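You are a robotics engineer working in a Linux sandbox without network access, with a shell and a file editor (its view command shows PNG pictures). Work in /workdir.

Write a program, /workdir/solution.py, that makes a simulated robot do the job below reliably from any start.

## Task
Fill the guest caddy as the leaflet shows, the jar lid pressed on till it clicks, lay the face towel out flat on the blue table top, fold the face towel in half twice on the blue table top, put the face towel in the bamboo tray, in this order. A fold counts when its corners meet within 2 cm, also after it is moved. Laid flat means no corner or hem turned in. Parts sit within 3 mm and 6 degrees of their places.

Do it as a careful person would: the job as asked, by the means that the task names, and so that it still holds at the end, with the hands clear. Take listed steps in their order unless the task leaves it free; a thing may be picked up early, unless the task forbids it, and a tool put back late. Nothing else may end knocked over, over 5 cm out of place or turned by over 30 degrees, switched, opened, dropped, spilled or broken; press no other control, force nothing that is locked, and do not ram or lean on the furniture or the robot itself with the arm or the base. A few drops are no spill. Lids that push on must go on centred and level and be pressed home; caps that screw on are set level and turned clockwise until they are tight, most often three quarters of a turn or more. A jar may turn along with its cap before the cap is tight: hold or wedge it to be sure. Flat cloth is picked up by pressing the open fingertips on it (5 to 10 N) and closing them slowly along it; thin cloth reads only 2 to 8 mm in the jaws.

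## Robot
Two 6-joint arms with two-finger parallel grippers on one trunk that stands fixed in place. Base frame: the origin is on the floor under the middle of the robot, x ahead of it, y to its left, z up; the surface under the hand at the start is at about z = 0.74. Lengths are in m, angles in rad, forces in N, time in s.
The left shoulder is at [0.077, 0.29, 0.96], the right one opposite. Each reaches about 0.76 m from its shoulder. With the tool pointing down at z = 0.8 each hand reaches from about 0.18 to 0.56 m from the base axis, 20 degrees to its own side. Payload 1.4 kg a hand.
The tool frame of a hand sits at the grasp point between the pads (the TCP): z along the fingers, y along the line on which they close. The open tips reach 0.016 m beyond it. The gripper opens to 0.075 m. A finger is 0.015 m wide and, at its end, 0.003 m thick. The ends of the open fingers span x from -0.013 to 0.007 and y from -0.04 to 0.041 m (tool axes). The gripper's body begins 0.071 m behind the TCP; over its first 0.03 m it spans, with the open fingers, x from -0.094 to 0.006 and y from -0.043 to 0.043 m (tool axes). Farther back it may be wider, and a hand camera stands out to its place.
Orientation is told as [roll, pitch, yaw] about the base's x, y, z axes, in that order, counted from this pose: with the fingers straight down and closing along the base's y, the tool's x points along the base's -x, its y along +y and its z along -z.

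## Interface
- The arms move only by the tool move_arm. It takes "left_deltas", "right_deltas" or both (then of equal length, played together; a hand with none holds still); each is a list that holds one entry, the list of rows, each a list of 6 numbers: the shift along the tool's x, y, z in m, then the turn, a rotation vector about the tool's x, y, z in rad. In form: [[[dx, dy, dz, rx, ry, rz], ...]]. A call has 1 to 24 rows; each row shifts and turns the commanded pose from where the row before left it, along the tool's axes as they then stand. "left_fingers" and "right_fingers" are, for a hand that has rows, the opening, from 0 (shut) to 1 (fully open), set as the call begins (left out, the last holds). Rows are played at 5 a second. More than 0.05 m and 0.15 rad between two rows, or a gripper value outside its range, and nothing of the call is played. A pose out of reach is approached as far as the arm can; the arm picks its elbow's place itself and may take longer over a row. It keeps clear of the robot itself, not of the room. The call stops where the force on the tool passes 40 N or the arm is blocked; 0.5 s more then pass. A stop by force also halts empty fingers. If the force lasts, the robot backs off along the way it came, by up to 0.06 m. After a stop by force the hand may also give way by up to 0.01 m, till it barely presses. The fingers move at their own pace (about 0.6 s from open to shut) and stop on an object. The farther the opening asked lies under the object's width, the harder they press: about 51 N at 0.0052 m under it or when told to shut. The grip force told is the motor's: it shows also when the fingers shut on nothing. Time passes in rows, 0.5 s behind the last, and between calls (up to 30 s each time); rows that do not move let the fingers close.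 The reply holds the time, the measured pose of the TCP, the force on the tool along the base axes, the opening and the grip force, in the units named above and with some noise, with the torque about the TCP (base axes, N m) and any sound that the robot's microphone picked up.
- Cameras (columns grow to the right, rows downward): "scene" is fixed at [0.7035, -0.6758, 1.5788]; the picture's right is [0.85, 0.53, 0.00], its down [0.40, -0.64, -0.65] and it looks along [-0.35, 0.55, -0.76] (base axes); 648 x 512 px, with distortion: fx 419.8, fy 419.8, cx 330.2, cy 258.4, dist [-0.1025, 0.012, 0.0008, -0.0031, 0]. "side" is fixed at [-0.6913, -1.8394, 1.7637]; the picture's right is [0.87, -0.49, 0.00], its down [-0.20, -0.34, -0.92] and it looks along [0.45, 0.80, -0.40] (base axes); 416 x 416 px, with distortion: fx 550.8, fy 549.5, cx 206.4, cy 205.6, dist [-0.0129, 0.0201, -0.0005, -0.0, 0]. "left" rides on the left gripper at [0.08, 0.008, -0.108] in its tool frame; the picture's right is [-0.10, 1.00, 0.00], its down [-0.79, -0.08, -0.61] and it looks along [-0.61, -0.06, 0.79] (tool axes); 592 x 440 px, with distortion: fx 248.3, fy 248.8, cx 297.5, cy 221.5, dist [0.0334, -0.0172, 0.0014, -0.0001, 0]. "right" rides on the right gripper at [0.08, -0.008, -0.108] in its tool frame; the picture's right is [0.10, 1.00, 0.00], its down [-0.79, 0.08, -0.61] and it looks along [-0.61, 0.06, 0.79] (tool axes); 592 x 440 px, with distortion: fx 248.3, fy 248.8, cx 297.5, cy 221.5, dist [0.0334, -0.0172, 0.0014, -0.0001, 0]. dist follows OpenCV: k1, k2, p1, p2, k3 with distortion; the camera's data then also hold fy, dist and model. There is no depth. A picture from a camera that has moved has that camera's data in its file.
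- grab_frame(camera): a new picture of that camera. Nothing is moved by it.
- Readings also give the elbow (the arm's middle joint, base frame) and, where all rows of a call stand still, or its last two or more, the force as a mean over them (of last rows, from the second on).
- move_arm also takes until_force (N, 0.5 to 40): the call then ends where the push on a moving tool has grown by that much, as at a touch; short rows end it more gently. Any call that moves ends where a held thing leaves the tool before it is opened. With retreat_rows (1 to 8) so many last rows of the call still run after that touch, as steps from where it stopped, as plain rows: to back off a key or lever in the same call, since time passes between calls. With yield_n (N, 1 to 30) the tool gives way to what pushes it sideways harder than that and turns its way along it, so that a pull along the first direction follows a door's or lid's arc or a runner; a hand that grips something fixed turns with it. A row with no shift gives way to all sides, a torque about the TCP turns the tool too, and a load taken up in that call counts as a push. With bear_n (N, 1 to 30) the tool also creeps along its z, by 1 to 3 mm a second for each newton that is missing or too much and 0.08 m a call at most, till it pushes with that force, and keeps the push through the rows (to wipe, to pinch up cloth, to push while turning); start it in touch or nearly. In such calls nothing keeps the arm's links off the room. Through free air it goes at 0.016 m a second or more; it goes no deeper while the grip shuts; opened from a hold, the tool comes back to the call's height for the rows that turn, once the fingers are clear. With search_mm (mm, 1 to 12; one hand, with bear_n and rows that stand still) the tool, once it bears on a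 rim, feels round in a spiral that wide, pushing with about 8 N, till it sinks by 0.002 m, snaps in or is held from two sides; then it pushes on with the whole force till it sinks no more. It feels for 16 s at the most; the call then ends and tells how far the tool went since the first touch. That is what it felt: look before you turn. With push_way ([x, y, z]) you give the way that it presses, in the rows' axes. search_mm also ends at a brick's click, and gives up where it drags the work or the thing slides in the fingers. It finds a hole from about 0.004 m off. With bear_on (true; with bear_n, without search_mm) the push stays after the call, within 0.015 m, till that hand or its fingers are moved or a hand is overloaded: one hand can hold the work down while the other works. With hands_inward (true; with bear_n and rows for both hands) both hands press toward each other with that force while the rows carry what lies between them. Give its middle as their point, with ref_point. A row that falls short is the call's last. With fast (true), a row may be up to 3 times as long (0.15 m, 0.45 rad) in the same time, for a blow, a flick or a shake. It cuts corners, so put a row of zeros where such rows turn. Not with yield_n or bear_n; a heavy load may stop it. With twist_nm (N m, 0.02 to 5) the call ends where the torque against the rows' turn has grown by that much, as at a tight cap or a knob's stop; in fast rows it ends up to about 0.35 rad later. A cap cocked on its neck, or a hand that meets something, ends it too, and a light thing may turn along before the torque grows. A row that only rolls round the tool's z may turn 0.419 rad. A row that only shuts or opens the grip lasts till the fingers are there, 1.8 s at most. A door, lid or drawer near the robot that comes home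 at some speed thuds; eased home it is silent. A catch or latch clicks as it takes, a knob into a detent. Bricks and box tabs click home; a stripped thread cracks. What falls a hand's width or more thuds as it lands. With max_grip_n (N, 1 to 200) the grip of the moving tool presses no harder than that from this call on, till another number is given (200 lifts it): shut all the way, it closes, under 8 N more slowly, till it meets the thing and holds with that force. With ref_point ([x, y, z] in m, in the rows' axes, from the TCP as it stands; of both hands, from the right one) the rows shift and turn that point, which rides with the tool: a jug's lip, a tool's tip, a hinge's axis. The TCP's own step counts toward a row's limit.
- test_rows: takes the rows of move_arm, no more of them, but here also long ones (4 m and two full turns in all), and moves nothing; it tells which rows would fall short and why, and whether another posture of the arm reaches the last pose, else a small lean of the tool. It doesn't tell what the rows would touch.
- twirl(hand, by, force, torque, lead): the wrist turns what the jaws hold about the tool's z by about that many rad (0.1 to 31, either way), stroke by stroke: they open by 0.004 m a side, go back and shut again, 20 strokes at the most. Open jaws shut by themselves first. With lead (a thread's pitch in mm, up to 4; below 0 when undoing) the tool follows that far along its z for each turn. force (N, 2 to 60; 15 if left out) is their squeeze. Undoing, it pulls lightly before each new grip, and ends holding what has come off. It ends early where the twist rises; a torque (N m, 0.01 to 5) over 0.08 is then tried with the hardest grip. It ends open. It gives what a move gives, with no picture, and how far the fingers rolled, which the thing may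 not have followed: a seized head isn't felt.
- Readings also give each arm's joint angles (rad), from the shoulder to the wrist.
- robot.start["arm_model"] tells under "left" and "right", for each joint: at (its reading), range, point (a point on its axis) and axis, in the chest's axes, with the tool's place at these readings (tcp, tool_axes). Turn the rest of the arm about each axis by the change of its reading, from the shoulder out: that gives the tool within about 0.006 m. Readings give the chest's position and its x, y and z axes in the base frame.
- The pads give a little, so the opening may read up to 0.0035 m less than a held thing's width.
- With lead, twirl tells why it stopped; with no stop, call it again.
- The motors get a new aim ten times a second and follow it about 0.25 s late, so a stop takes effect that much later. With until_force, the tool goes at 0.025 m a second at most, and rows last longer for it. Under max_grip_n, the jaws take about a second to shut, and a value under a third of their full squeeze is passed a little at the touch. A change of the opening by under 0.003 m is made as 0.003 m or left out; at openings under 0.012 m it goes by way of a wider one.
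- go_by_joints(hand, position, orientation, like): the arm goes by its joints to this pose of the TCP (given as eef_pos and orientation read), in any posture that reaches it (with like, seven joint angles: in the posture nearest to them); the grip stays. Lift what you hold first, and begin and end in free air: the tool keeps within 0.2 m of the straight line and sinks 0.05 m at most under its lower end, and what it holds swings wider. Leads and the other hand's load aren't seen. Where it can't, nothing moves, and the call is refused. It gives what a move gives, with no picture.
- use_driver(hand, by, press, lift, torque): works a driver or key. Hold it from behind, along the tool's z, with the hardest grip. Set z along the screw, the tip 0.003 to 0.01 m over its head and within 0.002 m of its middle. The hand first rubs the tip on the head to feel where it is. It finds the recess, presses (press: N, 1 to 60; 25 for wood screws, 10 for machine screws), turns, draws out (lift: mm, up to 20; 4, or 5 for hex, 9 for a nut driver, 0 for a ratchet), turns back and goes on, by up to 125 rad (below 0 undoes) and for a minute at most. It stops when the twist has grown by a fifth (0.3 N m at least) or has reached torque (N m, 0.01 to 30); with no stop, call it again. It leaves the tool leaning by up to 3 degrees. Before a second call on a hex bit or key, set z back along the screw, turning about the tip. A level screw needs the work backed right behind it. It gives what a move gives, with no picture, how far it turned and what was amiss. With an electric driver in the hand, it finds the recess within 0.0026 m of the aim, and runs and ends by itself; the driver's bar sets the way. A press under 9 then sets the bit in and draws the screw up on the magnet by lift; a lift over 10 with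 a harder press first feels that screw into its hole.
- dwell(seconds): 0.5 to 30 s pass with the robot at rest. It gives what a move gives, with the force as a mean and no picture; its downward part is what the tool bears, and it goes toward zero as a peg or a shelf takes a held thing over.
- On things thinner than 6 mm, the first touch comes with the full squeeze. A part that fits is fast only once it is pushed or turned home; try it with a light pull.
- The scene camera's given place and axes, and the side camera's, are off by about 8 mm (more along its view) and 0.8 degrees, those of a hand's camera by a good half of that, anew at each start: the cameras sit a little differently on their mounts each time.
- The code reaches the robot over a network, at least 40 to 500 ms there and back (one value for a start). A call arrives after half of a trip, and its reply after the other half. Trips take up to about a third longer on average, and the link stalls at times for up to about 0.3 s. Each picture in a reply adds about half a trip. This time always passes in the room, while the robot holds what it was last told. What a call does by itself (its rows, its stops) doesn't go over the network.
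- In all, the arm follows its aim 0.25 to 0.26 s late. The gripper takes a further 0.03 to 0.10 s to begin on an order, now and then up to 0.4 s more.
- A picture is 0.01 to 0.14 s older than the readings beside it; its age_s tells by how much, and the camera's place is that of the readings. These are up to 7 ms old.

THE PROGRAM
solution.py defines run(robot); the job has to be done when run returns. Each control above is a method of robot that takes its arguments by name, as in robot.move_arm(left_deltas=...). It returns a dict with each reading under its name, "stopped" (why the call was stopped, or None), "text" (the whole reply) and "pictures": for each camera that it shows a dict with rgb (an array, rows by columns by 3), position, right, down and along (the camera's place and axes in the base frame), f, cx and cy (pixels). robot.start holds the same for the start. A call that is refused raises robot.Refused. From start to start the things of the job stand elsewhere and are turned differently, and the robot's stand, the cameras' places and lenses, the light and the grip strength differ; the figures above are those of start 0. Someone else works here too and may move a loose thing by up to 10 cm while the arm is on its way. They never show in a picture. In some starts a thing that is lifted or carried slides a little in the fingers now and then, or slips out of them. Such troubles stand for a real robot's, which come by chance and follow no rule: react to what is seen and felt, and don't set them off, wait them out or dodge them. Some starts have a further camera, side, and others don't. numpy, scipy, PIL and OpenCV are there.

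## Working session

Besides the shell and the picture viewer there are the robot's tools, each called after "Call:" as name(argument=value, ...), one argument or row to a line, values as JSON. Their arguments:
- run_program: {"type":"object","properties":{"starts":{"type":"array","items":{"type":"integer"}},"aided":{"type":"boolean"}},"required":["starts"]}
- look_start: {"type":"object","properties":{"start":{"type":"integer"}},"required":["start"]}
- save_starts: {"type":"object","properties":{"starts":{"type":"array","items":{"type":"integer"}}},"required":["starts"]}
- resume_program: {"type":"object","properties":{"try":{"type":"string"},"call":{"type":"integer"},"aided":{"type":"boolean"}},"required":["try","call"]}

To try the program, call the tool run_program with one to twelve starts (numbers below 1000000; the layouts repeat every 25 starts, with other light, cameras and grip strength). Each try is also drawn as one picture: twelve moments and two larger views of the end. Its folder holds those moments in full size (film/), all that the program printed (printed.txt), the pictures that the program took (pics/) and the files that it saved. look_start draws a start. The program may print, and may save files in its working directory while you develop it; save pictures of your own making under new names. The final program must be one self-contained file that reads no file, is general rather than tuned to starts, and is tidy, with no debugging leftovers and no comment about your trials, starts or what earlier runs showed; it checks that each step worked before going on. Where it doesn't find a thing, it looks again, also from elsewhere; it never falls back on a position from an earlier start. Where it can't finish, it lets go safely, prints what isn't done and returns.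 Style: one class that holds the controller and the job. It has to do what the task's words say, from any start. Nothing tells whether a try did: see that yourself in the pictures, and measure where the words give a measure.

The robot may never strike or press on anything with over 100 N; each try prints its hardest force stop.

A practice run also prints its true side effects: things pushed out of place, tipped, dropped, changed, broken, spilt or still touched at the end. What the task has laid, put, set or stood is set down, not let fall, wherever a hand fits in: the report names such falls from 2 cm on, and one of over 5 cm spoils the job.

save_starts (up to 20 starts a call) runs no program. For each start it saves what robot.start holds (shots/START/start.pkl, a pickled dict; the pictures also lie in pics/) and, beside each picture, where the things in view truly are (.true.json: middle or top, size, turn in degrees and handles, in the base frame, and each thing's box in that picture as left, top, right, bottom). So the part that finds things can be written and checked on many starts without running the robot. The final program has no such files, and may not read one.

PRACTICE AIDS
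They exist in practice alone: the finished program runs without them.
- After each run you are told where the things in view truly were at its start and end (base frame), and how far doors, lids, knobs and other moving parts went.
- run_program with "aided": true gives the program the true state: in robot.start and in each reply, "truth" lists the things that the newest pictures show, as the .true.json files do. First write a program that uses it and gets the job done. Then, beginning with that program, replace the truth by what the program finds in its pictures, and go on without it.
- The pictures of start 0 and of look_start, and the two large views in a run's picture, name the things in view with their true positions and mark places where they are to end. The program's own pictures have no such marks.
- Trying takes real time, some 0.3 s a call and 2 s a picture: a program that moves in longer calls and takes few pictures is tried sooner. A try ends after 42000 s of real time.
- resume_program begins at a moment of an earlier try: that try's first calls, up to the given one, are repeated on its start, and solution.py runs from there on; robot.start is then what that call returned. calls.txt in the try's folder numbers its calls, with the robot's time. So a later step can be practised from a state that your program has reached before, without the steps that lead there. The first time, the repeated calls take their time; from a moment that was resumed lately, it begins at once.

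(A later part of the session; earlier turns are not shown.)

```bash
cd /workdir; cat src/70_towel.py
```

```text
    # ------------------------------------------------------------------------ handling cloth

    def see_towel(self, points, z=CLOTH):
        """The towel's whole outline, from as many places as that takes; it is expected at points."""
        views, cloth = [], None
        for hand in ("right", "left") * 3:
            wider = points + 0.02 * unit(points - points.mean(0))
            self.park(OTHER[hand])
            self.travel({hand: self.vantage(hand, np.insert(wider, 2, TABLE, 1))}, OPENING)
            views.append(self.look(hand))
            cloth = cloth_outline(views, z)
            if cloth is None:
                points = self.towel_place() + [0.03, 0.15 * (len(views) % 3 - 1)]
            elif cloth.seen.mean() < 0.985:
                beyond = cloth.points[~cloth.seen][::5]
                points = np.vstack([beyond + 0.02 * unit(beyond - cloth.middle), cloth.points[::60]])
            elif len(views) < 2 and all(neat_corners(cloth, lie) is None for lie in (FLAT, HALF, QUARTER)):
                points = cloth.points[::20]
            else:
                break
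        if cloth is None:
            raise Trouble("cannot find the towel")
        low, high = cloth.points.min(0), cloth.points.max(0)
        self.heap = solid(at((low + high) / 2, TABLE), np.eye(3), (*(high - low) / 2, 0.04))
        return cloth

    def table_edge(self):
        return self.table_front or self.things["tray"].p[0] - SHAPES["tray"].size[0]

    def towel_place(self):
        """Corners of the freest square for the flat towel: near left, near right, far right and
        far left."""
        solids, best = self.solids(), (-np.inf, None)
        columns = [Record(**{**vars(box), "half": box.half + 0.1 * UP}) for box in solids]
        square = TOWEL * SQUARE
        sheet = block(square[1:3, 0] + [0.0, DRAG / 2], square[2:, 1], (0.0, 0.0), 0.02)
        camera = block((-0.025, 0.045), (0.21, 0.26), (0.075, 0.075))   # as the left side is taken
        shoulders = np.array([self.arms[hand].points[0, :2] for hand in HANDS + HANDS[::-1]])
        front = max(self.table_edge() + 0.01, STAND.half[0] + 0.03)
        wanted = [0.025 if box is self.leaflet else 0.02 + 1.3 * box.half[2] for box in solids]
        for x, y, yaw in product(front + np.arange(0.15, 0.24, 0.005), np.arange(-0.3, 0.15, 0.007),
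                                 (0.0, -0.1, 0.1, -0.2)):
            turn = yawed(yaw).T
            corners = square @ turn[:2, :2] + [x, y]
            far = norm(corners - shoulders).max()
            near = corners[:, 0].min()
            value = min(near - front, 0.022) + 0.15 * min(near, 0.28) - 0.4 * max(far - 0.62, 0.0) \
                - 0.01 * far - 0.04 * abs(yaw)
            if value > best[0]:
                room = gaps(sheet @ turn + [x, y, CLOTH], columns)
                value -= (0.4 * np.maximum(wanted - room, 0) + 2 * np.maximum(0.008 - room, 0)).sum()
                value -= 0.5 * max(0.01 - gaps(camera @ turn + [x, y, CLOTH], solids).min(), 0)
                best = max(best, (value, corners), key=lambda option: option[0])
        return best[1]

    def tip(self, hand):
        p, axes = self.pose(hand)
        return p + axes @ TIP

    def attitude(self, hand):
        """Yaw, pitch and roll of a hand."""
        p, axes = self.pose(hand)
        yaw, roll, back = Rotation.from_matrix(axes @ DOWN).as_euler("ZXY")
        return np.array([self.facing(hand, p, yaw), -back, roll])

    def facing(self, hand, p, yaw):
        """The same yaw, counted within half a turn of the arm's bearing."""
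        return self.bearing(hand, p) + wrap(yaw - self.bearing(hand, p))

    def off_tray(self, points):
        """How far each of the points lies outside the tray's rim."""
        tray = self.things["tray"]
        return np.abs((points - tray.p[:2]) @ tray.axes[:2, :2]).max(1) - SHAPES["tray"].size[0]

    def astride_rim(self, pose, opening):
        """Whether the tray's rim would be between the ends of the open fingers, or under one."""
        p, axes = pose
        off = self.off_tray((p + axes @ TIP + np.outer([-0.5, 0.5], opening * axes[:, 1]))[:, :2])
        return off.min() < 0.007 and off.max() > -0.017

    def spot(self, hand, corners, tip, yaw, roll=0.0, opening=PINCH, pitches=PITCHES, but=()):
        """The fingers' ends at a place by some corners, the hand as upright as can be; or None."""
        yaw = self.facing(hand, tip, yaw)
        for pitch in sorted(pitches, key=abs):
            pose = tip_at(tip, tool_axes(yaw, pitch, roll))
            if not self.astride_rim(pose, opening + 0.008) \
                    and self.room(hand, pose, opening, 0.04, self.solids(*but)) > 0.006:
                return Record(corners=[Record(**vars(corner)) for corner in corners], tip=tip,
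                              attitude=np.array([yaw, pitch, roll]),
                              choices=(yaw, roll, opening, pitches, but),
                              cost=abs(pitch) + 0.1 * abs(yaw - self.bearing(hand, tip)))
        return None

    def aloft(self, hand, tips, attitudes):
        """Poses with the fingers' ends at the tips, leaning where the arm needs it."""
        def pose(i, lean):
            across = turned_left(unit(tips[i][:2] - self.arms[hand].points[0, :2]))
            return tip_at(tips[i], rot(-lean * at(across, 0.0)) @ tool_axes(*attitudes[i]))

        def least_lean(i):
            leans = sorted(np.arange(-0.6, 1.5, 0.1), key=abs)
            for solids in (self.solids("tray"), []):
                for lean in leans:
                    if self.room(hand, pose(i, lean), 0.01, 0.0, solids) > 0.005:
                        return lean
            return 0.0

        leans = np.array([least_lean(i) for i in range(len(tips))])
        slope = 0.1 * np.abs(np.arange(len(tips))[:, None] - np.arange(len(tips)))
        leans = np.maximum((leans - slope).max(1), 0.0) + np.minimum((leans + slope).min(1), 0.0)
        return [pose(i, lean) for i, lean in enumerate(leans)]

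    def carry(self, lines, attitudes, step, **options):
        """Takes the fingers' ends along lines of as many points, in step with each other, while
        each hand turns evenly to an attitude."""
        lines = {hand: np.array([self.tip(hand), *line]) for hand, line in lines.items()}
        turns = {hand: (self.attitude(hand), attitudes[hand]) for hand in lines}
        run = np.cumsum([0.0, *np.max([norm(np.diff(line, axis=0)) for line in lines.values()], 0)])
        count = max(run[-1] / step, *(norm(last - first) / 0.12 for first, last in turns.values()))
        shares = np.linspace(0.0, 1.0, int(count) + 2)[1:]
        stop = self.move({hand: self.aloft(
            hand, np.column_stack([np.interp(shares * run[-1], run, values) for values in line.T]),
            turns[hand][0] + np.outer(shares, turns[hand][1] - turns[hand][0]))
            for hand, line in lines.items()}, step=0.07, **options)
        if stop:
            raise Trouble(stop)

    def sight(self, spots, finder, opening=PINCH):
        """Looks at the spots' corners from just above, and moves the spots along with them.  Gives
        the last view."""
        for _ in range(2):
            self.travel({hand: self.aloft(
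                hand, [at(np.mean([c.xy + INSET * c.inward for c in spot.corners], 0), CLOTH + 0.055)],
                [spot.attitude * [1, 1, 0]])[0] for hand, spot in spots.items()}, opening)
            moved = 0.0
            for hand, spot in spots.items():
                view, shifts = self.look(hand), []
                for corner in spot.corners:
                    with suppress(Trouble):
                        shifts.append(finder(view, corner) - corner.xy)
                if not shifts:
                    raise Trouble("the towel is not where it was seen")
                agree = norm(shifts[0] - shifts[-1]) < 0.018
                shift = np.mean(shifts, 0) if agree else min(shifts, key=norm)
                spot.tip, moved = spot.tip + at(shift, 0.0), max(moved, norm(shift))
                for corner in spot.corners:
                    corner.xy = corner.xy + shift
                spot.attitude = (self.spot(hand, spot.corners, spot.tip, *spot.choices) or spot).attitude
            if moved < 0.015:
                break
        return view

    def press_on(self, poses, opening, force, over):
        """Sets open fingers down at poses, from a well found place so high over them."""
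        if any(self.astride_rim(pose, opening) for pose in poses.values()):
            raise Trouble("the towel is too close to the tray's rim")
        self.move({hand: [raised(pose, 0.04), raised(pose, over)] for hand, pose in poses.items()},
                  step=0.02, fingers=dict.fromkeys(poses, opening))
        for hand, pose in poses.items():
            self.settle(hand, raised(pose, over), 0.0015, 2)
        stop = self.move({hand: [pose] for hand, pose in poses.items()}, step=0.008, press=force,
                         rest=1)
        if stop:
            raise Trouble(stop)

    def holds_cloth(self, hand, layers=1):
        return SQUEEZED[layers] < self.reading[hand + "_opening"] < 0.026

    def pinch(self, spots, finder=near_corner, tries=3, opening=PINCH):
        """Presses the open fingers on the cloth and shuts them; after a miss, farther in."""
        for _ in range(tries):
            self.sight(spots, finder, opening)
            poses = {hand: pose_of(spot) for hand, spot in spots.items()}
            self.press_on(poses, opening, 6.0, 0.03)
            self.grip(dict.fromkeys(spots, 0.0), max_grip_n=50.0)
            self.move({hand: [raised(pose, 0.015)] for hand, pose in poses.items()}, step=0.01)
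            spots = {hand: spot for hand, spot in spots.items() if not self.holds_cloth(hand)}
            if not spots:
                return
            self.withdraw(spots)
            for spot in spots.values():
                spot.tip = spot.tip + at(0.006 * np.mean([c.inward for c in spot.corners], 0), 0.0)
        raise Trouble("missed the towel")

    def scoop(self, corner, inward, along, layers):
        """The right hand takes all layers at an edge, so far along it from a corner.  It leans, so
        that one finger slides under them from outside as the other comes down on them.  Gives the
        hand's yaw and pitch, and the way from the corner to the fingers."""
        hand, stages = "right", SCOOPS[layers]
        sign = np.sign(wrap(heading(inward) - self.bearing(hand, corner.xy + along)))
        yaw = heading(sign * inward) - np.pi / 2

        def pose_in(stage, pitch):
            _, roll, depth, height = stage
            return tip_at(at(corner.xy + along + depth * inward, TABLE + height),
                          tool_axes(yaw, pitch, sign * roll))

        pitches = [pitch for pitch in PITCHES
                   if self.reaches(hand, raised(pose_in(stages[-1], pitch), -0.02), opening=0.03)]
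        opening, roll, depth, height = stages[0]
        spot = self.spot(hand, [corner], at(corner.xy + along + depth * inward, TABLE + height),
                         yaw, sign * roll, opening, pitches, ["tray"])
        if spot is None:
            raise Trouble("no way to take the towel's edge")
        self.park("left")
        self.sight({hand: spot}, partial(square_corner, z=TABLE + 0.002 + layers * LAYER / 2), OPENING)
        self.press_on({hand: pose_of(spot)}, opening, 7.0, 0.004 + layers * LAYER)
        corner = spot.corners[0]
        for stage in stages[1:]:
            q = reach(self.true_arm(hand), *pose_in(stage, spot.attitude[1]))[0]
            way = q + self.give(hand, q, -7.0 * UP) - self.aims[hand]
            shares = [0.5, 1.0, 1.0] if stage[0] else [0.4, 0.8, 1.0, 1.0, 1.0]
            stop = self.play({hand: self.aims[hand] + np.outer(shares, way)}, {hand: stage[0]},
                             max_grip_n=50.0)
            if stop and SLIPPED not in stop:   # loose cloth may come and go between open fingers
                break
        if stop or not self.holds_cloth(hand, layers):
            self.let_slip({hand: -stage[2] * inward}, 0.8 * opening)
            raise Trouble(stop or "missed a layer of the towel")
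        return spot.attitude[:2], self.tip(hand)[:2] - corner.xy

    def let_slip(self, outwards, opening=0.03):
        """Opens the fingers a little and draws them off the cloth, so far outwards and then up."""
        self.grip(dict.fromkeys(outwards, opening), rows=2)
        self.carry({hand: [self.tip(hand) + at(share * way, rise)
                           for share, rise in ((0.45, 0.003), (1.0, 0.015), (1.3, 0.06))]
                    for hand, way in outwards.items()},
                   {hand: self.attitude(hand) for hand in outwards}, 0.009)

    def withdraw(self, hands):
        """Opens the fingers and lifts the hands clear of the cloth."""
        self.grip(dict.fromkeys(hands, PINCH), rows=2)
        self.move({hand: [self.lifted(hand, self.pose(hand), 0.84)] for hand in hands}, step=0.02)

    def safely_on_table(self, square, hands):
        """The square; but farther from the table's edge where the hands hold several layers, for the
        towel then hangs doubled and spreads out beyond them."""
        if all(self.reading[hand + "_opening"] < 0.0048 for hand in hands):
            return square
        return square + [max(0.0, self.table_edge() + 0.085 - square[:, 0].min()), 0.0]

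    def put_cloth_down(self, square, ends=HANDS):
        """Draws out over the square what still hangs from the hands, and lets go of it; ends
        tells which hand goes to the near left corner and which to the near right."""
        hanging = [hand for hand in HANDS if self.holds_cloth(hand) and self.tip(hand)[2] > TABLE + 0.04]
        lines, ahead = {}, unit(square[3] - square[0])
        for hand, corner in zip(ends, corners_of(self.safely_on_table(square, hanging))):
            # Cloth that hangs from one corner is drawn on the slant, which squares one of its hems.
            way, most = (ahead, 0.24) if len(hanging) > 1 else (1.13 * corner.inward - 0.2 * ahead, 0.34)
            xy, z = corner.xy + 0.04 * corner.inward, self.tip(hand)[2]
            far = next((far for far in np.arange(min(z - TABLE, most), 0.0, -0.02)
                        if norm(xy + far * way - self.arms[hand].points[0, :2]) < 0.68), 0.0)
            lines[hand] = [at(xy + far * way, z), at(xy, TABLE + 0.02)]
        with suppress(Trouble):
            if hanging:
                self.carry({hand: lines[hand] for hand in hanging},
                           {hand: self.attitude(hand) * [1, 0, 0] for hand in hanging}, 0.02)
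        with suppress(Trouble):
            self.withdraw(HANDS)

    # ------------------------------------------------------------------------ spreading the towel

    def take_spot(self, hand, corner, twist, inset=INSET, but=()):
        return self.spot(hand, [corner], at(corner.xy + inset * corner.inward, CLOTH),
                         heading(corner.inward) + SIDE[hand] * twist, but=but)
< truncated lines 267-310 >
...e)
        for hem in found[:6]:
            plan = hem.doubt < best[0] - 0.2 and self.plan_lay(hem, square)
            if plan and hem.doubt + 0.4 * plan_cost(plan) < best[0]:
                best = hem.doubt + 0.4 * plan_cost(plan), plan
        return best[1]

    def lay(self, plan, square):
        """Lifts the towel by a hem till it hangs, and draws it out on the table towards the robot."""
        takes, puts = ({hand: getattr(plan[hand], end) for hand in HANDS} for end in ("take", "put"))
        ahead = unit(square[3] - square[0])
        lengths = {hand: (square[3] - puts[hand].tip[:2]) @ ahead for hand in HANDS}
        self.pinch(takes)
        shift = (self.safely_on_table(square, HANDS) - square)[0]

        def over(hand, far, height):
            return at(puts[hand].tip[:2] + shift + far * ahead, TABLE + height)

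        beyond = next((far for far in np.arange(DRAG + 0.025, -0.03, -0.01) if all(
            norm((over(hand, lengths[hand] + far, 0.0) - self.arms[hand].points[0])[:2]) < 0.695
            for hand in HANDS)), -0.03)
        lines = swung([self.tip(hand) for hand in HANDS], [over(hand, 0.12, 0.0) for hand in HANDS],
                      (0.0, 0.3, 0.65, 1.0))
        tops = {hand: np.array([(self.bearing(hand, over(hand, 0.3, 0.0)) + 2 * put.attitude[0]) / 3,
                                0.0, 0.0]) for hand, put in puts.items()}
        self.carry({hand: [*map(at, line, TABLE + np.array([0.06, 0.11, 0.15, 0.19])),
                           over(hand, 0.2, 0.33), over(hand, lengths[hand] + beyond, 0.31)]
                    for hand, line in zip(HANDS, lines)}, tops, 0.025, rest=6)
        self.carry({hand: [over(hand, *station) for station in (
            (length + beyond, length + 0.025), (length + beyond - 0.005, length + 0.01),
            (length + beyond - 0.105, length - 0.035), (0.05, 0.04), (0.02, 0.02), (0.0, 0.015))]
            for hand, length in lengths.items()}, {hand: puts[hand].attitude for hand in HANDS}, 0.02)
        self.let_slip({hand: put.outward for hand, put in puts.items()})

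    def tug(self, corners, square, height, inset=INSET + 0.004, end=None):
        """Lifts the towel so high by the first of the corners that a hand can take, and draws it
        to an end of the square's near side, by default that hand's own.  Gives that hand."""
        for corner in corners:
            hands = sorted(HANDS, key=lambda hand: norm(self.arms[hand].points[0, :2] - corner.xy))
            takes = [(take.cost + TWISTS[twist] + hands.index(hand), hand, take)
                     for hand, twist in product(hands, TWISTS)
                     if (take := self.take_spot(hand, corner, twist, inset, ["tray"]))]
            if takes:
                _, hand, take = min(takes, key=lambda option: option[0])
                self.tried.append(corner.xy)
                self.park(OTHER[hand])
                self.pinch({hand: take})
                xy, middle = self.tip(hand)[:2], square.mean(0)
                yaw = self.bearing(hand, middle) if height > 0.1 else take.attitude[0]
                self.carry({hand: [at(xy + share * height * (middle - xy), TABLE + rise * height)
                                   for share, rise in ((0.8, 0.4), (2.0, 1.0))]},
                           {hand: np.array([yaw, 0.0, 0.0])}, 0.025)
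                self.put_cloth_down(square + [inset - INSET, 0.0], HANDS[::1 if end in (None, hand) else -1])
                return hand
        raise Trouble("no way to take the towel")

    def times_tried(self, xy):
        return sum(norm(xy - place) < 0.04 for place in self.tried)

    def shake_out(self, cloth, square, avoided, inset=INSET + 0.004):
        """Lets the towel hang from a corner that lies far from a place, and draws it out anew."""
        corners = cloth_corners(cloth) + [Record(xy=xy, inward=unit(cloth.middle - xy), doubt=3.0)
                                          for xy in cloth.points[::80]]
        corners.sort(key=lambda c: c.doubt + 2 * self.times_tried(c.xy) - 10 * norm(c.xy - avoided))
        self.tried = [self.tip(self.tug(corners, square, 0.36, inset))[:2]]

    def spread_out(self, cloth, square):
        """One step towards a flat towel: lays it out by a hem, draws in a hem that is too far off,
        or shakes it out by the end that trailed, which is a true corner as a rule."""
        share, found = cloth.area / TOWEL ** 2, hems(cloth)
        for hem in found:   # what has left the towel far from flat was rather a crease than a hem
            hem.doubt += self.times_tried(hem.middle) * np.interp(share, [0.8, 0.93], [2.1, 0.25])
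        found.sort(key=lambda hem: hem.doubt)
        near = [hem for hem in found[:2] if hem.doubt < 2.0
                and unit(hem.ends[1].xy - hem.ends[0].xy) @ unit(square[1] - square[0]) > 0.5]
        plan = self.best_lay(found, square)
        if plan:
            self.tried.append(np.mean([plan[hand].take.corners[0].xy for hand in HANDS], 0))
            self.lay(plan, square)
            self.tried += 2 * [square[:2].mean(0)]
        elif near:
            self.tried.append(near[0].middle)
            hand, corner = max(zip(HANDS, near[0].ends),
                               key=lambda end: norm(self.arms[end[0]].points[0, :2] - end[1].xy))
            self.tug([corner], square, 0.05, end=hand)
        elif len(self.tried) > 2 and share < 0.56:   # it lies doubled
            self.shake_out(cloth, square, self.tried[-1], DEEP)
        else:
            self.shake_out(cloth, square, self.tried[-1] if self.tried else cloth.middle)

    # ------------------------------------------------------------------------ folding the towel

    def crease_place(self, square):
        """The middle of the first crease and the way from there to the hems: close to the tray,
        and turned where the right hand needs that to get round the left end."""
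        rim = self.things["tray"].p[1] + SHAPES["tray"].size[1]
        ahead = yawed(np.clip(2.5 * (rim + 0.34), 0.0, 0.3))[:2, 0]
        corner = [max(square[:2, 0].min(), STAND.half[0] + 0.15) + TOWEL * ahead[1],
                  max(rim + 0.045 - 0.075 * ahead[1], -0.36)]
        return corner + TOWEL / 2 * turned_left(ahead), ahead

    def side_spot(self, hand, near, far, inward):
        """Where a hand draws up a ridge across the middle of the side between two corners."""
        middle, away = (near.xy + far.xy) / 2, unit(far.xy - near.xy)
        ends = [Record(xy=middle + sign * 0.151 * away, inward=end.inward)
                for sign, end in ((-1, near), (1, far))]
        for inset, twist in SIDE_HOLDS:
            spot = self.spot(hand, ends, at(middle + inset * inward + 0.002 * away, CLOTH),
                             heading(inward) + twist, pitches=(0.3, 0.45, 0.6, 0.7))
            if spot:
                return spot
        raise Trouble("no way to take the towel's side")

    def fold_once(self, flat, square):
        """Both hands lift the towel by the middles of its sides and lay it down doubled, its
        crease towards the robot.  Gives the corners where it is to be expected."""
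        corners, across = corners_of(flat), leftwards(flat)
        spots = {"left": self.side_spot("left", corners[0], corners[3], -across),
                 "right": self.side_spot("right", corners[1], corners[2], across)}
        self.pinch(spots, square_corner, 1, 0.04)
        if any(self.reading[hand + "_opening"] > 0.0065 for hand in HANDS):
            raise Trouble("the towel is pleated between the fingers")
        tips = np.array([self.tip(hand)[:2] for hand in HANDS])
        span, skew = norm(tips[0] - tips[1]), unit(flat[2] + flat[3] - flat[0] - flat[1]) @ across
        tips = tips.mean(0) + (tips - tips.mean(0)) @ yawed(skew + ASKEW)[:2, :2].T
        crease, ahead = self.crease_place(square)
        left = turned_left(ahead)

        def along(*stations):
            return {hand: [at(crease + SIDE[hand] * span / 2 * left + far * ahead, TABLE + height)
                           for far, height in stations] for hand in HANDS}

        def leaning(roll):
            return {hand: np.array([heading(ahead) - SIDE[hand] * np.pi / 2, spot.attitude[1],
                                    SIDE[hand] * roll]) for hand, spot in spots.items()}

        lines = swung(tips, [line[0] for line in along((0.235, 0.0)).values()],
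                      (0.0, 0.0, 0.3, 0.65, 1.0))
        self.carry({hand: [*map(at, line, TABLE + np.array([0.06, 0.15, 0.165, 0.165, 0.165]))]
                    for hand, line in zip(HANDS, lines)}, leaning(0.2), 0.015, rest=6)
        self.carry(along((0.225, 0.15), (0.155, 0.118), (0.118, 0.1)), leaning(0.55), 0.012)
        self.carry(along((0.058, 0.045), (0.03, 0.024), (0.005, 0.016)), leaning(0.7), 0.012)
        self.let_slip({hand: -0.025 * ahead + SIDE[hand] * 0.012 * left for hand in HANDS})
        return crease + TOWEL / 2 * np.array([left, -left, ahead - left, ahead + left])

    def fold_again(self, half, square):
        """The right hand turns the left half of the doubled towel over onto the right half."""
        hand, left = "right", unit(half[3] - half[2])
        ahead = -turned_left(left)
        attitude, grip = self.scoop(corners_of(half)[3], -left, -ALONG * ahead, 2)
        goal, start = Record(xy=half[2], inward=unit(left - ahead)), self.tip(hand)

        def arc(shares):
            end = at(start[:2] + ((goal.xy - start[:2]) @ left + SHORT) * left, TABLE + 0.02)
            return [start + share * (end - start) + 0.095 * np.sin(np.pi * share) * UP
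                    for share in shares]

        def leaning(roll):
            return {hand: np.array([*attitude, roll])}

        put_roll = next((roll for roll in np.arange(0.85, 0.35, -0.1) if self.room(
            hand, tip_at(arc([1.0])[0], tool_axes(*leaning(roll)[hand])), 0.024, 0.0,
            self.solids()) > 0.003), 0.35)
        self.carry({hand: arc(np.linspace(0.05, 0.5, 10))}, leaning(0.25), 0.015)
        goal.xy = square_corner(self.look(hand), goal, HALF.level)
        self.carry({hand: arc(np.linspace(0.55, 1.0, 10))}, leaning(put_roll), 0.012)
        self.settle(hand, tip_at(arc([1.0])[0], tool_axes(*leaning(put_roll)[hand])), 0.002, 2)
        self.let_slip({hand: (grip @ left - 0.004) * left}, 0.024)
        return goal.xy + TOWEL / 2 * np.array([left - ahead, -ahead, 0 * ahead, left])

    def layer_gap(self, quarter, lie):
        """The way from where the outermost layers of the folded towel end to the corner of its top
        layer, at the corner where they are free."""
        quarter = np.roll(quarter, 2 - min(lie.free), 0)
        spot = self.spot("right", [corners_of(quarter)[2]], at(quarter.mean(0), lie.level),
                         heading(leftwards(quarter)) - np.pi / 2, but=["tray"])
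        if spot is None:
            raise Trouble("no way to look at the towel's corners")
        view = self.sight({"right": spot}, partial(square_corner, z=lie.level + 0.002), OPENING)
        return top_corner(view, spot.corners[0], lie.level + 0.009) - spot.corners[0].xy

    def put_in_tray(self, quarter, square):
        """Lifts the folded towel by its four corners, which keeps them together, and draws it out
        in the tray from the far left to the near right."""
        hand, above = "right", self.things["tray"].p + [-0.07, 0.0, 0.22]
        self.travel({hand: self.lifted(hand, (above, tool_axes(0.0, 0.1)), 0.0)}, OPENING)
        if "tray" not in self.look(hand).landmarks:
            del self.things["tray"]
            self.find(["tray"], [hand])
        tray, corner = self.things["tray"], corners_of(quarter)[2]
        back = yawed(wrap(heading(tray.axes[:, 0]), np.pi / 2) + np.pi / 4)[:2, 0]
        (yaw, pitch), grip = self.scoop(corner, corner.inward, np.zeros(2), 4)
        hanging = DIAGONAL - grip @ corner.inward
        end = tray.p[:2] + (DIAGONAL / 2 - hanging) * back
        self.carry({hand: [self.tip(hand) + at(far * corner.inward, height) for far, height in
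                           ((0.02, 0.06), (0.07, hanging + 0.01), (0.09, hanging + 0.07))]},
                   {hand: np.array([yaw, pitch, 0.22])}, 0.015)

        def lead(stations, step, **options):
            if not self.holds_cloth(hand, 4):
                raise Trouble("a layer of the towel has slipped out")
            self.carry({hand: [at(end + share * hanging * back, TABLE + height)
                               for share, height in stations]},
                       {hand: np.array([heading(back) - np.pi / 2, pitch, PUT_ROLL])}, step, **options)

        lead([(1.05, hanging + 0.07)], 0.02, rest=3)
        lead([(1.05, hanging + 0.03), (0.84, 0.92 * hanging), (0.37, 0.48 * hanging), (0.12, 0.035),
              (0.0, 0.027)], 0.012)
        self.let_slip({hand: -0.04 * back}, 0.055)
        return tray.p[:2] + 0.17 * SQUARE

    def in_place(self, cloth, lie, slack):
        """Whether the towel is in the tray when stored, and else wholly on the table."""
        off = self.off_tray(cloth.points)
        if lie is STORED:
            return off.max() < 0.003 + slack
        overhang = (self.table_front or 0.0) - cloth.points[:, 0].min()
        return max(overhang - 0.005, -off.min()) < 4 * slack + 0.01 * (lie is not FLAT)

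    def do_towel(self):
        """Looks after each step whether the towel lies as it should.  A step that has left it as it
        was is tried again; where it has come to lie otherwise, all begins anew."""
        lies, steps = (FLAT, HALF, QUARTER, STORED), (self.fold_once, self.fold_again, self.put_in_tray)
        square = self.towel_place()
        points, done, tries = square + [0.04, 0.0], 0, 0
        for look in range(LOOKS):
            lie, slack = lies[done], 0.0002 * max(look - LOOKS / 2, 0)
            try:
                cloth = self.see_towel(points, lie.level)
                points, corners = cloth.points[::20], neat_corners(cloth, lie, slack)
                tries += 1
                if (corners is not None and self.in_place(cloth, lie, slack) and tries < 5
                        and (not lie.gap or norm(self.layer_gap(corners, lie)) < lie.gap + slack)):
                    if lie is STORED:
                        return
                    self.tried = []
                    points = steps[done](corners, square)
                    done, tries = done + 1, 0
                    continue
                points = square = self.towel_place()
                done, tries = 0, 0
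                if lie is FLAT:
                    self.spread_out(cloth, square)
                else:   # by the corner at which its layers are free
                    self.shake_out(cloth, square, cloth.middle + [-0.1 if 2 in lie.free else 0.1, 0.1], DEEP)
            except Trouble as trouble:
                print("Towel:", trouble)
                self.put_cloth_down(square)
        raise Trouble("the towel is not folded and in the tray")
```

```bash
cd /workdir; cat src/35_cloth.py
```

```text
# ---------------------------------------------------------------------------- cloth

TOWEL = 0.295           # length of a hem
CLOTH = TABLE + 0.004   # level of a single layer
LAYER = 0.006           # how much each layer adds where the cloth lies loosely
PINCH = 0.042           # opening of the fingers as they come down on cloth
INSET = 0.017           # how far inside a corner they come down
DEEP = 0.075            # the same where both are to stand on the top layer, and take that alone
BITE = 0.017            # how much cloth the inner finger draws in as they shut across an edge
DRAG = 0.06             # how far the towel is dragged as it is laid, which unrolls its far hem
PUT_ROLL = 0.3
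ASKEW = 0.1
DIAGONAL = 0.212        # of the folded towel
SHORT = 0.017           # how far short of the lower edge the fingers end the second fold
ALONG = 0.05            # how far from its hems the doubled towel is held
LOOKS = 80              # how often the towel is looked at before the job is given up
SQUARE = np.array([[-0.5, 0.5], [-0.5, -0.5], [0.5, -0.5], [0.5, 0.5]])   # from the near left corner
EDGE = 0.016            # least fall in brightness at a layer's edge
SQUEEZED = {1: 0.0018, 2: 0.0031, 4: 0.007}   # least opening of jaws that hold so many layers
# The stages in which a hand scoops up an edge of so many layers: its opening and roll, and how far
# inside the edge and how high over the table the middle of its fingers' ends is.
SCOOPS = {2: ((0.048, 0.25, 0.015, 0.006), (0.0, 0.25, 0.045, 0.0076)),
          4: ((0.07, 0.19, 0.032, 0.0066), (0.045, 0.31, 0.045, 0.007), (0.028, 0.52, 0.055, 0.007),
              (0.0, 0.52, 0.063, 0.01))}
# Turns of a hand from the way that leads into a corner, each with its cost.  The fingers shut
# square to a hem, since on the slant the weave gives; best across the hem that is lifted.
TWISTS = {-0.8: 0.0, 2.35: 0.1, 0.8: 1.2, -2.35: 1.3}
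# How far inside the middle of a side a hand may take it, and how far turned; the best first.
SIDE_HOLDS = sorted(product((0.025, 0.035, 0.045), np.linspace(-0.6, 0.6, 9)),
                    key=lambda hold: hold[0] + 0.05 * abs(hold[1]))
# How the towel lies when flat, folded once, folded twice and stored: its sides, by how much they may
# be too short and too long, how far its outline may stray from them, how far its layers may end
# apart at the corners where they are free, and the level of its edges.
Lie = namedtuple("Lie", "sides short long stray free gap level")
FLAT = Lie((TOWEL, TOWEL), 0.015, 0.03, 0.0095, {}, None, CLOTH)
HALF = Lie((TOWEL, 0.147), 0.013, 0.012, 0.014, {2: 0.016, 3: 0.016}, None, CLOTH + 0.003)
QUARTER = Lie((0.15, 0.15), 0.02, 0.025, 0.016, {2: 0.019}, 0.018, CLOTH + 0.008)
STORED = Lie((0.15, 0.15), 0.025, 0.022, 0.018, {1: 0.019}, 0.018, CLOTH + 0.012)
PLAN = np.moveaxis(np.mgrid[0.08:0.9:0.001, -0.7:0.5:0.001], 0, -1)


def plan_map(views, images, z):
    """The views' images laid on the level z and blended, and where any view shows that level."""
    coarse = np.dstack([PLAN[2::5, 2::5], np.full_like(PLAN[2::5, 2::5, 0], z)])
    total, weight = np.zeros((2,) + PLAN.shape[:2], np.float32)
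    for view, image in zip(views, images):
        pixels, far = (cv2.resize(values.astype(np.float32), PLAN.shape[1::-1])
                       for values in (project(view, coarse), norm(coarse - view.place)))
        shown = 1 - cv2.dilate(view.own, np.ones((7, 7), np.uint8)).astype(np.float32)
        shown[:2] = shown[-2:] = shown[:, :2] = shown[:, -2:] = 0.0
        trust = sample(shown, pixels) / far ** 8
        total += trust * sample(image.astype(np.float32), pixels)
        weight += trust
    return total / np.maximum(weight, 1e-6), weight > 0


def straight_edge(before, after):
    """The ends of the longest straight line at which one map gives way to the other along x."""
    change = cv2.blur(np.roll(before, 5, 0) * np.roll(after, -5, 0), (3, 5))[:, ::4]
    points = PLAN[:, ::4][(change > 0.4) & (change == maximum_filter1d(change, 15, 0))]
    best = points[:0]
    for yaw in np.arange(-0.6, 0.6, 0.01):
        across = points @ yawed(yaw)[:2, 0]
        counts, limits = np.histogram(across, np.arange(-0.3, 1.2, 0.004))
        mine = points[np.abs(across - limits[np.argmax(counts[1:] + counts[:-1]) + 1]) < 0.005]
        best = max(best, mine, key=len)
    if len(best) < 25:
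        return None
    middle, way = line_through(best[np.argsort(best[:, 1])])
    return middle + np.percentile((best - middle) @ way, [2, 98])[:, None] * way


def cloth_outline(views, z=CLOTH):
    """The towel's outline on the table, anticlockwise and a point a millimetre, or None.

    It holds what all views agree on, which leaves out cloth that only stands in the line of
    sight.  seen tells for each point whether the views show what lies beyond it.
    """
    share, known = np.ones(PLAN.shape[:2], np.float32), np.zeros(PLAN.shape[:2], bool)
    for view in views:
        near = cv2.dilate(colour_mask(view, ["towel"]), np.ones((5, 5), np.uint8)) > 0.5
        yellow, shown = plan_map([view], [np.clip(-view.blue - view.red, 0, 1) * near], z)
        share, known = np.where(shown, np.minimum(share, yellow), share), known | shown
    mask = cv2.GaussianBlur(share * known, (0, 0), 1.0) > 0.5
    mask = cv2.morphologyEx(mask.astype(np.uint8), cv2.MORPH_OPEN, np.ones((3, 3), np.uint8))
    contours = cv2.findContours(mask, cv2.RETR_EXTERNAL, cv2.CHAIN_APPROX_NONE)[0]
    contour = max(contours, key=cv2.contourArea, default=None)
    if contour is None or cv2.contourArea(contour) < 1500:
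        return None
    points = PLAN[0, 0] + 0.001 * gaussian_filter1d(contour[:, 0, ::-1].astype(float), 1.5, axis=0,
                                                    mode="wrap")
    area = cv2.contourArea(points.astype(np.float32), oriented=True)
    points = resampled(points if area > 0 else points[::-1], 0.001)[0]
    known = cv2.erode(known.astype(np.uint8), np.ones((9, 9), np.uint8))
    i, j = np.round((points - PLAN[0, 0]) / 0.001).astype(int).T
    return Record(points=points, seen=known[i, j] > 0, area=abs(area), middle=points.mean(0))


def line_through(points):
    """A point on the line that fits the points best, and its way from the first to the last."""
    middle = points.mean(0)
    way = np.linalg.svd(points - middle, full_matrices=False)[2][0]
    return middle, way * np.sign(way @ (points[-1] - points[0]))


def crossing(line, other):
    (p, way), (q, other_way) = line, other
    normal = turned_left(other_way)
    return p + way * ((q - p) @ normal) / (way @ normal)


def bends(cloth, arm=18):
    """How far the outline turns to the left at each point, judged over arm millimetres."""
    ahead = np.roll(cloth.points, -arm, 0) - cloth.points
    behind = cloth.points - np.roll(cloth.points, arm, 0)
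    return np.arctan2((turned_left(behind) * ahead).sum(1), (behind * ahead).sum(1))


def cloth_corners(cloth):
    """The outline's sharp corners in their order, each with the way that leads into the cloth
    and a doubt that it is a true corner which lies flat and alone."""
    turn, wide, corners = bends(cloth), bends(cloth, 45), []
    for i in np.flatnonzero((turn > 0.7) & (turn == maximum_filter1d(turn, 31, mode="wrap"))):
        around = np.arange(i - 30, i + 31) % len(turn)
        if cloth.seen[around[18:-18]].all():
            points = cloth.points[around]
            inward = unit(unit(points[0] - points[30]) + unit(points[-1] - points[30]))
            doubt = 2 * max(0.0, 1.2 - turn[i], turn[i] - 2.0) + 2 * max(0.0, 1.3 - wide[i])
            corners.append(Record(index=i, xy=points[30], inward=inward, doubt=doubt, turn=turn[i]))
    return corners


def hems(cloth):
    """Pairs of corners that may be the ends of a hem, in the outline's order, each with a doubt."""
    corners, turn, found = cloth_corners(cloth), bends(cloth), []
    for a, b in permutations(corners, 2):
        between = np.arange(a.index, a.index + (b.index - a.index) % len(turn)) % len(turn)
        extra = 0.001 * len(between) - TOWEL
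        if abs(extra) < 0.07:
            doubt = (0.8 * (a.doubt + b.doubt) + max(40 * extra, -20 * extra - 0.2, 0.0)
                     + 1.5 * max(0.0, turn[between[20:-20]].max() - 0.3))
            found.append(Record(ends=(a, b), middle=(a.xy + b.xy) / 2, doubt=doubt))
    return found


def near_corner(view, corner):
    """A sharp corner of a single layer, as a near view shows it."""
    cloth = cloth_outline([view])
    if cloth is not None:
        misfit, xy = min(((norm(c.xy - corner.xy) + 0.015 * (c.doubt + norm(c.inward - corner.inward)),
                           tuple(c.xy)) for c in cloth_corners(cloth)), default=(np.inf, None))
        if misfit < 0.055:
            return np.array(xy)
        if norm(cloth.points - corner.xy).min() < 0.012:
            return corner.xy
    raise Trouble("the towel is not where it was seen")


def square_corner(view, corner, z=CLOTH):
    """Where the outermost edges of all layers would meet at a corner, as a near view shows it."""
    cloth, xy = cloth_outline([view], z), corner.xy
    sides = unit(corner.inward + np.outer([1.0, -1.0], turned_left(corner.inward)))
    for window in (0.08, 0.06, 0.05):
        local = np.empty((0, 2)) if cloth is None else (cloth.points[cloth.seen] - xy) @ sides.T
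        local = local[(np.abs(local) < window).all(1)]
        if len(local) < 50:
            raise Trouble("the towel is not where it was seen")
        xy = xy + np.percentile(local, 8, axis=0) @ sides
    return xy


def top_corner(view, corner, z):
    """The corner of the top layer, near that of all layers.  Its edges are the innermost lines at
    which the cloth gets suddenly darker."""
    shade = np.log(view.rgb[..., :2] + 4).mean(-1) + np.minimum(-view.blue - view.red, 0.5)
    sides = unit(corner.inward + np.outer([1.0, -1.0], turned_left(corner.inward)))
    along, slants = np.arange(0.008, 0.032, 0.001), np.linspace(-0.45, 0.45, 11)
    local = np.array([0.012, 0.012])
    for i in (1, 0, 1):
        across, steps = np.arange(-0.015, (0.028, 0.05)[i], 0.0005), []
        for slant in slants:
            grid = (corner.xy + (across[:, None] + slant * (along - 0.02))[..., None] * sides[i]
                    + (local[1 - i] + along)[:, None] * sides[1 - i])
            strip = sample(shade, project(view, np.insert(grid, 2, z, -1)))
            steps.append(np.percentile(gaussian_filter1d(strip, 2.0, 0, 1), 30, 1))
        step = np.max(steps, 0)
        sharp = step - np.minimum(np.roll(step, 8), np.roll(step, -8)).clip(0.0) > EDGE
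        k = max(np.flatnonzero(sharp & (step == maximum_filter1d(step, 9))), default=30)
        local[i] = across[k] - 0.014 * slants[np.argmax(steps, 0)[k]] * (across[k] > 0.008)
    return corner.xy + local @ sides


def quadrangle(cloth):
    """The four straight sides that fit the outline: their corners in order, and for each corner
    how far the cloth stays away from it; misfit is how far the outline strays from the sides."""
    points = cloth.points
    corners = cv2.boxPoints(cv2.minAreaRect((points * 1000).astype(np.float32))) / 1000.0
    corners = corners[np.argsort([heading(corner - cloth.middle) for corner in corners])]
    for _ in range(3):
        ways = np.roll(corners, -1, 0) - corners
        along = ((points[:, None] - corners) * ways).sum(-1) / norm(ways) ** 2
        off = np.abs(((points[:, None] - corners) * turned_left(unit(ways))).sum(-1))
        sides = []
        for i in range(4):
            mine = (off.argmin(1) == i) & (np.abs(along[:, i] - 0.5) < 0.42) & cloth.seen
            if mine.sum() < 30:
                return None
            sides.append(line_through(points[mine]))
        corners = np.array([crossing(sides[i - 1], sides[i]) for i in range(4)])
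    corners = np.roll(corners, -np.argmin(corners @ [1.0, -1.0]), 0)
    return Record(corners=corners, sides=norm(np.roll(corners, -1, 0) - corners),
                  missing=norm(points[:, None] - corners).min(0),
                  misfit=off.min(1)[cloth.seen].max())


def corners_of(points):
    """The corners of a rectangle, each with the way that halves its angle."""
    inward = unit(unit(np.roll(points, 1, 0) - points) + unit(np.roll(points, -1, 0) - points))
    return [Record(xy=xy, inward=way, turn=np.pi / 2) for xy, way in zip(points, inward)]


def leftwards(corners):
    """The way from the right side of a towel to its left."""
    return unit(corners[0] - corners[1] + corners[3] - corners[2])


def raggedness(cloth, corners, i):
    """How far the layers seem to end apart at a corner, by what is missing of that corner and by
    the steps in its outline."""
    sides = unit(corners[[i - 1, (i + 1) % 4]] - corners[i])
    local = (cloth.points - corners[i]) @ np.linalg.inv(sides)
    local = local[(np.abs(local) < 0.045).all(1)]
    hull = cv2.convexHull(local.astype(np.float32))
    step = max(cv2.pointPolygonTest(hull, point, True) for point in local.tolist())
    return (local - local.min(0)).sum(1).min() + 2 * step


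def neat_corners(cloth, lie, slack=0.0):
    """The corners, from near left by way of near right, of a towel that lies neatly so; else None."""
    shape = quadrangle(cloth)
    if (shape is None or cloth.seen.mean() < 0.9 or shape.misfit > lie.stray + slack
            or shape.missing.max() > 1.2 * lie.stray + slack):
        return None
    extra = shape.sides - np.tile(lie.sides, 2)
    if (extra.min() < -lie.short - slack or extra.max() > lie.long + slack
            or any(raggedness(cloth, shape.corners, i) > most + slack for i, most in lie.free.items())):
        return None
    return shape.corners


def swung(first, last, shares):
    """The two ends of a hem on their way from one place to another, at shares of that way."""
    (a, b), (c, d), shares = np.array(first)[:, :2], np.array(last)[:, :2], np.array(shares)
    angles = heading(b - a) + shares * wrap(heading(d - c) - heading(b - a))
    lengths = norm(b - a) + shares * (norm(d - c) - norm(b - a))
    half = (lengths / 2 * np.array([np.cos(angles), np.sin(angles)])).T
    middles = (a + b + np.outer(shares, c + d - a - b)) / 2
    return middles - half, middles + half
```

```bash
cd /workdir; sed -n 262,315p src/70_towel.py; cat src/90_job.py; cat dev/x33.py; cat dev/x20.py
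```

```text
    # ------------------------------------------------------------------------ spreading the towel

    def take_spot(self, hand, corner, twist, inset=INSET, but=()):
        return self.spot(hand, [corner], at(corner.xy + inset * corner.inward, CLOTH),
                         heading(corner.inward) + SIDE[hand] * twist, but=but)

    def put_spot(self, hand, corner, twist):
        """Where a hand that took a corner with this twist has it just above its place."""
        yaw = heading(corner.inward) + SIDE[hand] * twist
        shutting = yawed(yaw)[:2, 1]
        across = np.sign(shutting @ corner.inward) * shutting
        tip = at(corner.xy + (INSET + 0.003) * corner.inward + BITE * across, TABLE + 0.015)
        spot = self.spot(hand, [corner], tip, yaw, opening=0.025)
        return spot and Record(**vars(spot), outward=-0.018 * across)

    def pair(self, options):
        """The cheapest of each hand's options that keep the arms apart on their way; or None."""
        shares = np.linspace(0.0, 1.0, 4)
        for plan in sorted((dict(zip(options, choice)) for choice in product(*options.values())),
                           key=plan_cost):
            takes, puts = ([getattr(plan[hand], end) for hand in HANDS] for end in ("take", "put"))
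            lines = swung([spot.tip for spot in takes], [spot.tip for spot in puts], shares)
            if all(self.apart({hand: tip_at(at(line[i], CLOTH), tool_axes(
                    *take.attitude + share * (put.attitude - take.attitude)))
                    for hand, line, take, put in zip(HANDS, lines, takes, puts)}, PINCH) > 0.02
                   for i, share in enumerate(shares)):
                return plan
        return None

    def plan_lay(self, hem, square):
        """How the hands take a hem and lay it along the near side of the square; or None.  With
        its ends the other way round, the towel is turned over."""
        plans = []
        for over in (0, 1):
            options = {hand: [] for hand in HANDS}
            for hand, end, goal in zip(HANDS, np.roll(hem.ends, over), corners_of(square)):
                for twist, cost in TWISTS.items():
                    take = self.take_spot(hand, end, twist + over * np.pi / 2)
                    put = take and self.put_spot(hand, goal, twist)
                    if put:
                        cost *= max(1.0, end.turn / 1.6)
                        options[hand].append(Record(take=take, put=put,
                                                    cost=cost + take.cost + put.cost + 0.3 * over))
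            plans.append(self.pair(options))
        return min(filter(None, plans), key=plan_cost, default=None)

    def best_lay(self, found, square):
        """The plan for the hem that is the surest and the easiest to take; or None."""
        best = (4.0, None)
        for hem in found[:6]:
            plan = hem.doubt < best[0] - 0.2 and self.plan_lay(hem, square)
            if plan and hem.doubt + 0.4 * plan_cost(plan) < best[0]:
                best = hem.doubt + 0.4 * plan_cost(plan), plan
        return best[1]

    # ------------------------------------------------------------------------ the job

    def look_around(self):
        with suppress(Trouble):
            self.find([*LANDMARK, *SEATS], HANDS)
        if any(name not in self.things for name in LANDMARK):
            raise Trouble("cannot find the caddy and the tray")
        self.park("right")

    def do_job(self):
        steps = [("find the things", self.look_around)]
        steps += [(f"put the {name} in its place", partial(self.seat_part, name)) for name in SEATS]
        steps += [("fold the towel and put it in the tray", self.do_towel)]
        try:
            while steps:
                steps[0][1]()
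                del steps[0]
        except (Trouble, self.robot.Refused) as trouble:
            print(f"Giving up: {trouble}.  Not done:", "; ".join(words for words, _ in steps))
        else:
            print("The job is done.")
        with suppress(Trouble, self.robot.Refused):
            if self.held:
                self.free_hand()
            self.park(*HANDS)


def run(robot):
    GuestCaddyJob(robot).do_job()
# towel cycles with variants; the gates are only logged, and the truth decides what goes on
T_END = 950
RNG = [None]
def pick(*v): return v[RNG[0].integers(len(v))]
def true_w(J):
    c = tw(J); return 1.0 if c is None else norm(c[:, None, :2] - c[:, :2]).max()
_see2 = GuestCaddyJob.see_towel
def see_towel(J, *a):
    if _T[0] > T_END + 130 * (STEP[0] in ('f1', 'f2', 'tray')): raise SystemError('limit')
    return _see2(J, *a)
_f1, _f2, _pit, _gap, _scoop = (getattr(GuestCaddyJob, n) for n in ('fold_once', 'fold_again', 'put_in_tray', 'layer_gap', 'scoop'))
S2 = dict(S0=(SCOOPS[2], 0.017), S4=(((.066, .18, .024, .006), (.045, .31, .038, .007), (.026, .52, .049, .0065), (0, .52, .056, .008)), 0.032))
def fold_once(J, *a):
    global ASKEW
    ASKEW = pick(*ASKEWS); log('VARIANT slant', ASKEW); return _f1(J, *a)
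def fold_again(J, *a):
    global SHORT, ALONG
    name, ALONG = pick(*SECONDS); SCOOPS[2], SHORT = S2[name]
    log('VARIANT short', '...%s/%d' % (name, ALONG * 1000)); return _f2(J, *a)
def put_in_tray(J, *a):
    global PUT_ROLL
    PUT_ROLL = pick(*ROLLS); log('VARIANT roll', PUT_ROLL); return _pit(J, *a)
def scoop(J, corner, inward, *a):
    r = _scoop(J, corner, inward, *a); log('BITE', im([r[1] @ inward, r[1] @ turned_left(inward)]), 'pitch', r[0][1]); return r
def layer_gap(J, q, lie):
    g = _gap(J, q, lie); w = true_w(J); log('GAP', 'tray' if lie is STORED else 'table', im(g), im(norm(g)), 'true', im(w))
    return np.array([0.0 if w < .03 else 1.0, 0.0])
_nc = neat_corners
def neat_corners(cloth, lie, slack=0.0):
    return _nc(cloth, lie, slack + ({id(FLAT): 0.001}.get(id(lie), 0.005) if inspect.stack()[1].function == 'do_towel' else 0.0))
for _n in ('see_towel', 'fold_once', 'fold_again', 'put_in_tray', 'layer_gap', 'scoop'): setattr(GuestCaddyJob, _n, globals()[_n])
ASKEWS, SECONDS, ROLLS = (.05, .1, .2), (('S0', .05), ('S0', .062), ('S4', .05)), (.3,)
def main(robot):
    n = start_number(robot); LIMIT[0] = 100; RNG[0] = np.random.default_rng(n)
    if n % 25 in (1, 6, 15):
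        J = towel_job(robot)
    else:
        J = GuestCaddyJob(robot); J.look_around()
        for name in SEATS: J.seat_part(name)
        log('PARTS', [n + in_seat(J, n)[1:] for n in SEATS])
    while True:
        J.do_towel(); rel(J, 'END')
        if _T[0] > T_END - 150: break
        with suppress(Trouble):
            cloth = J.see_towel(J.things['tray'].p[:2] + 0.17 * SQUARE, STORED.level)
            J.shake_out(cloth, J.towel_place(), cloth.middle + [0.1, 0.1], DEEP)
    J.park(*HANDS)
run = tapped(main)
def main(robot):
    J = GuestCaddyJob(robot)
    J.do_job(); rel(J, 'END'); log('PARTS', [n + in_seat(J, n)[1:] for n in SEATS])
run = tapped(main)
```

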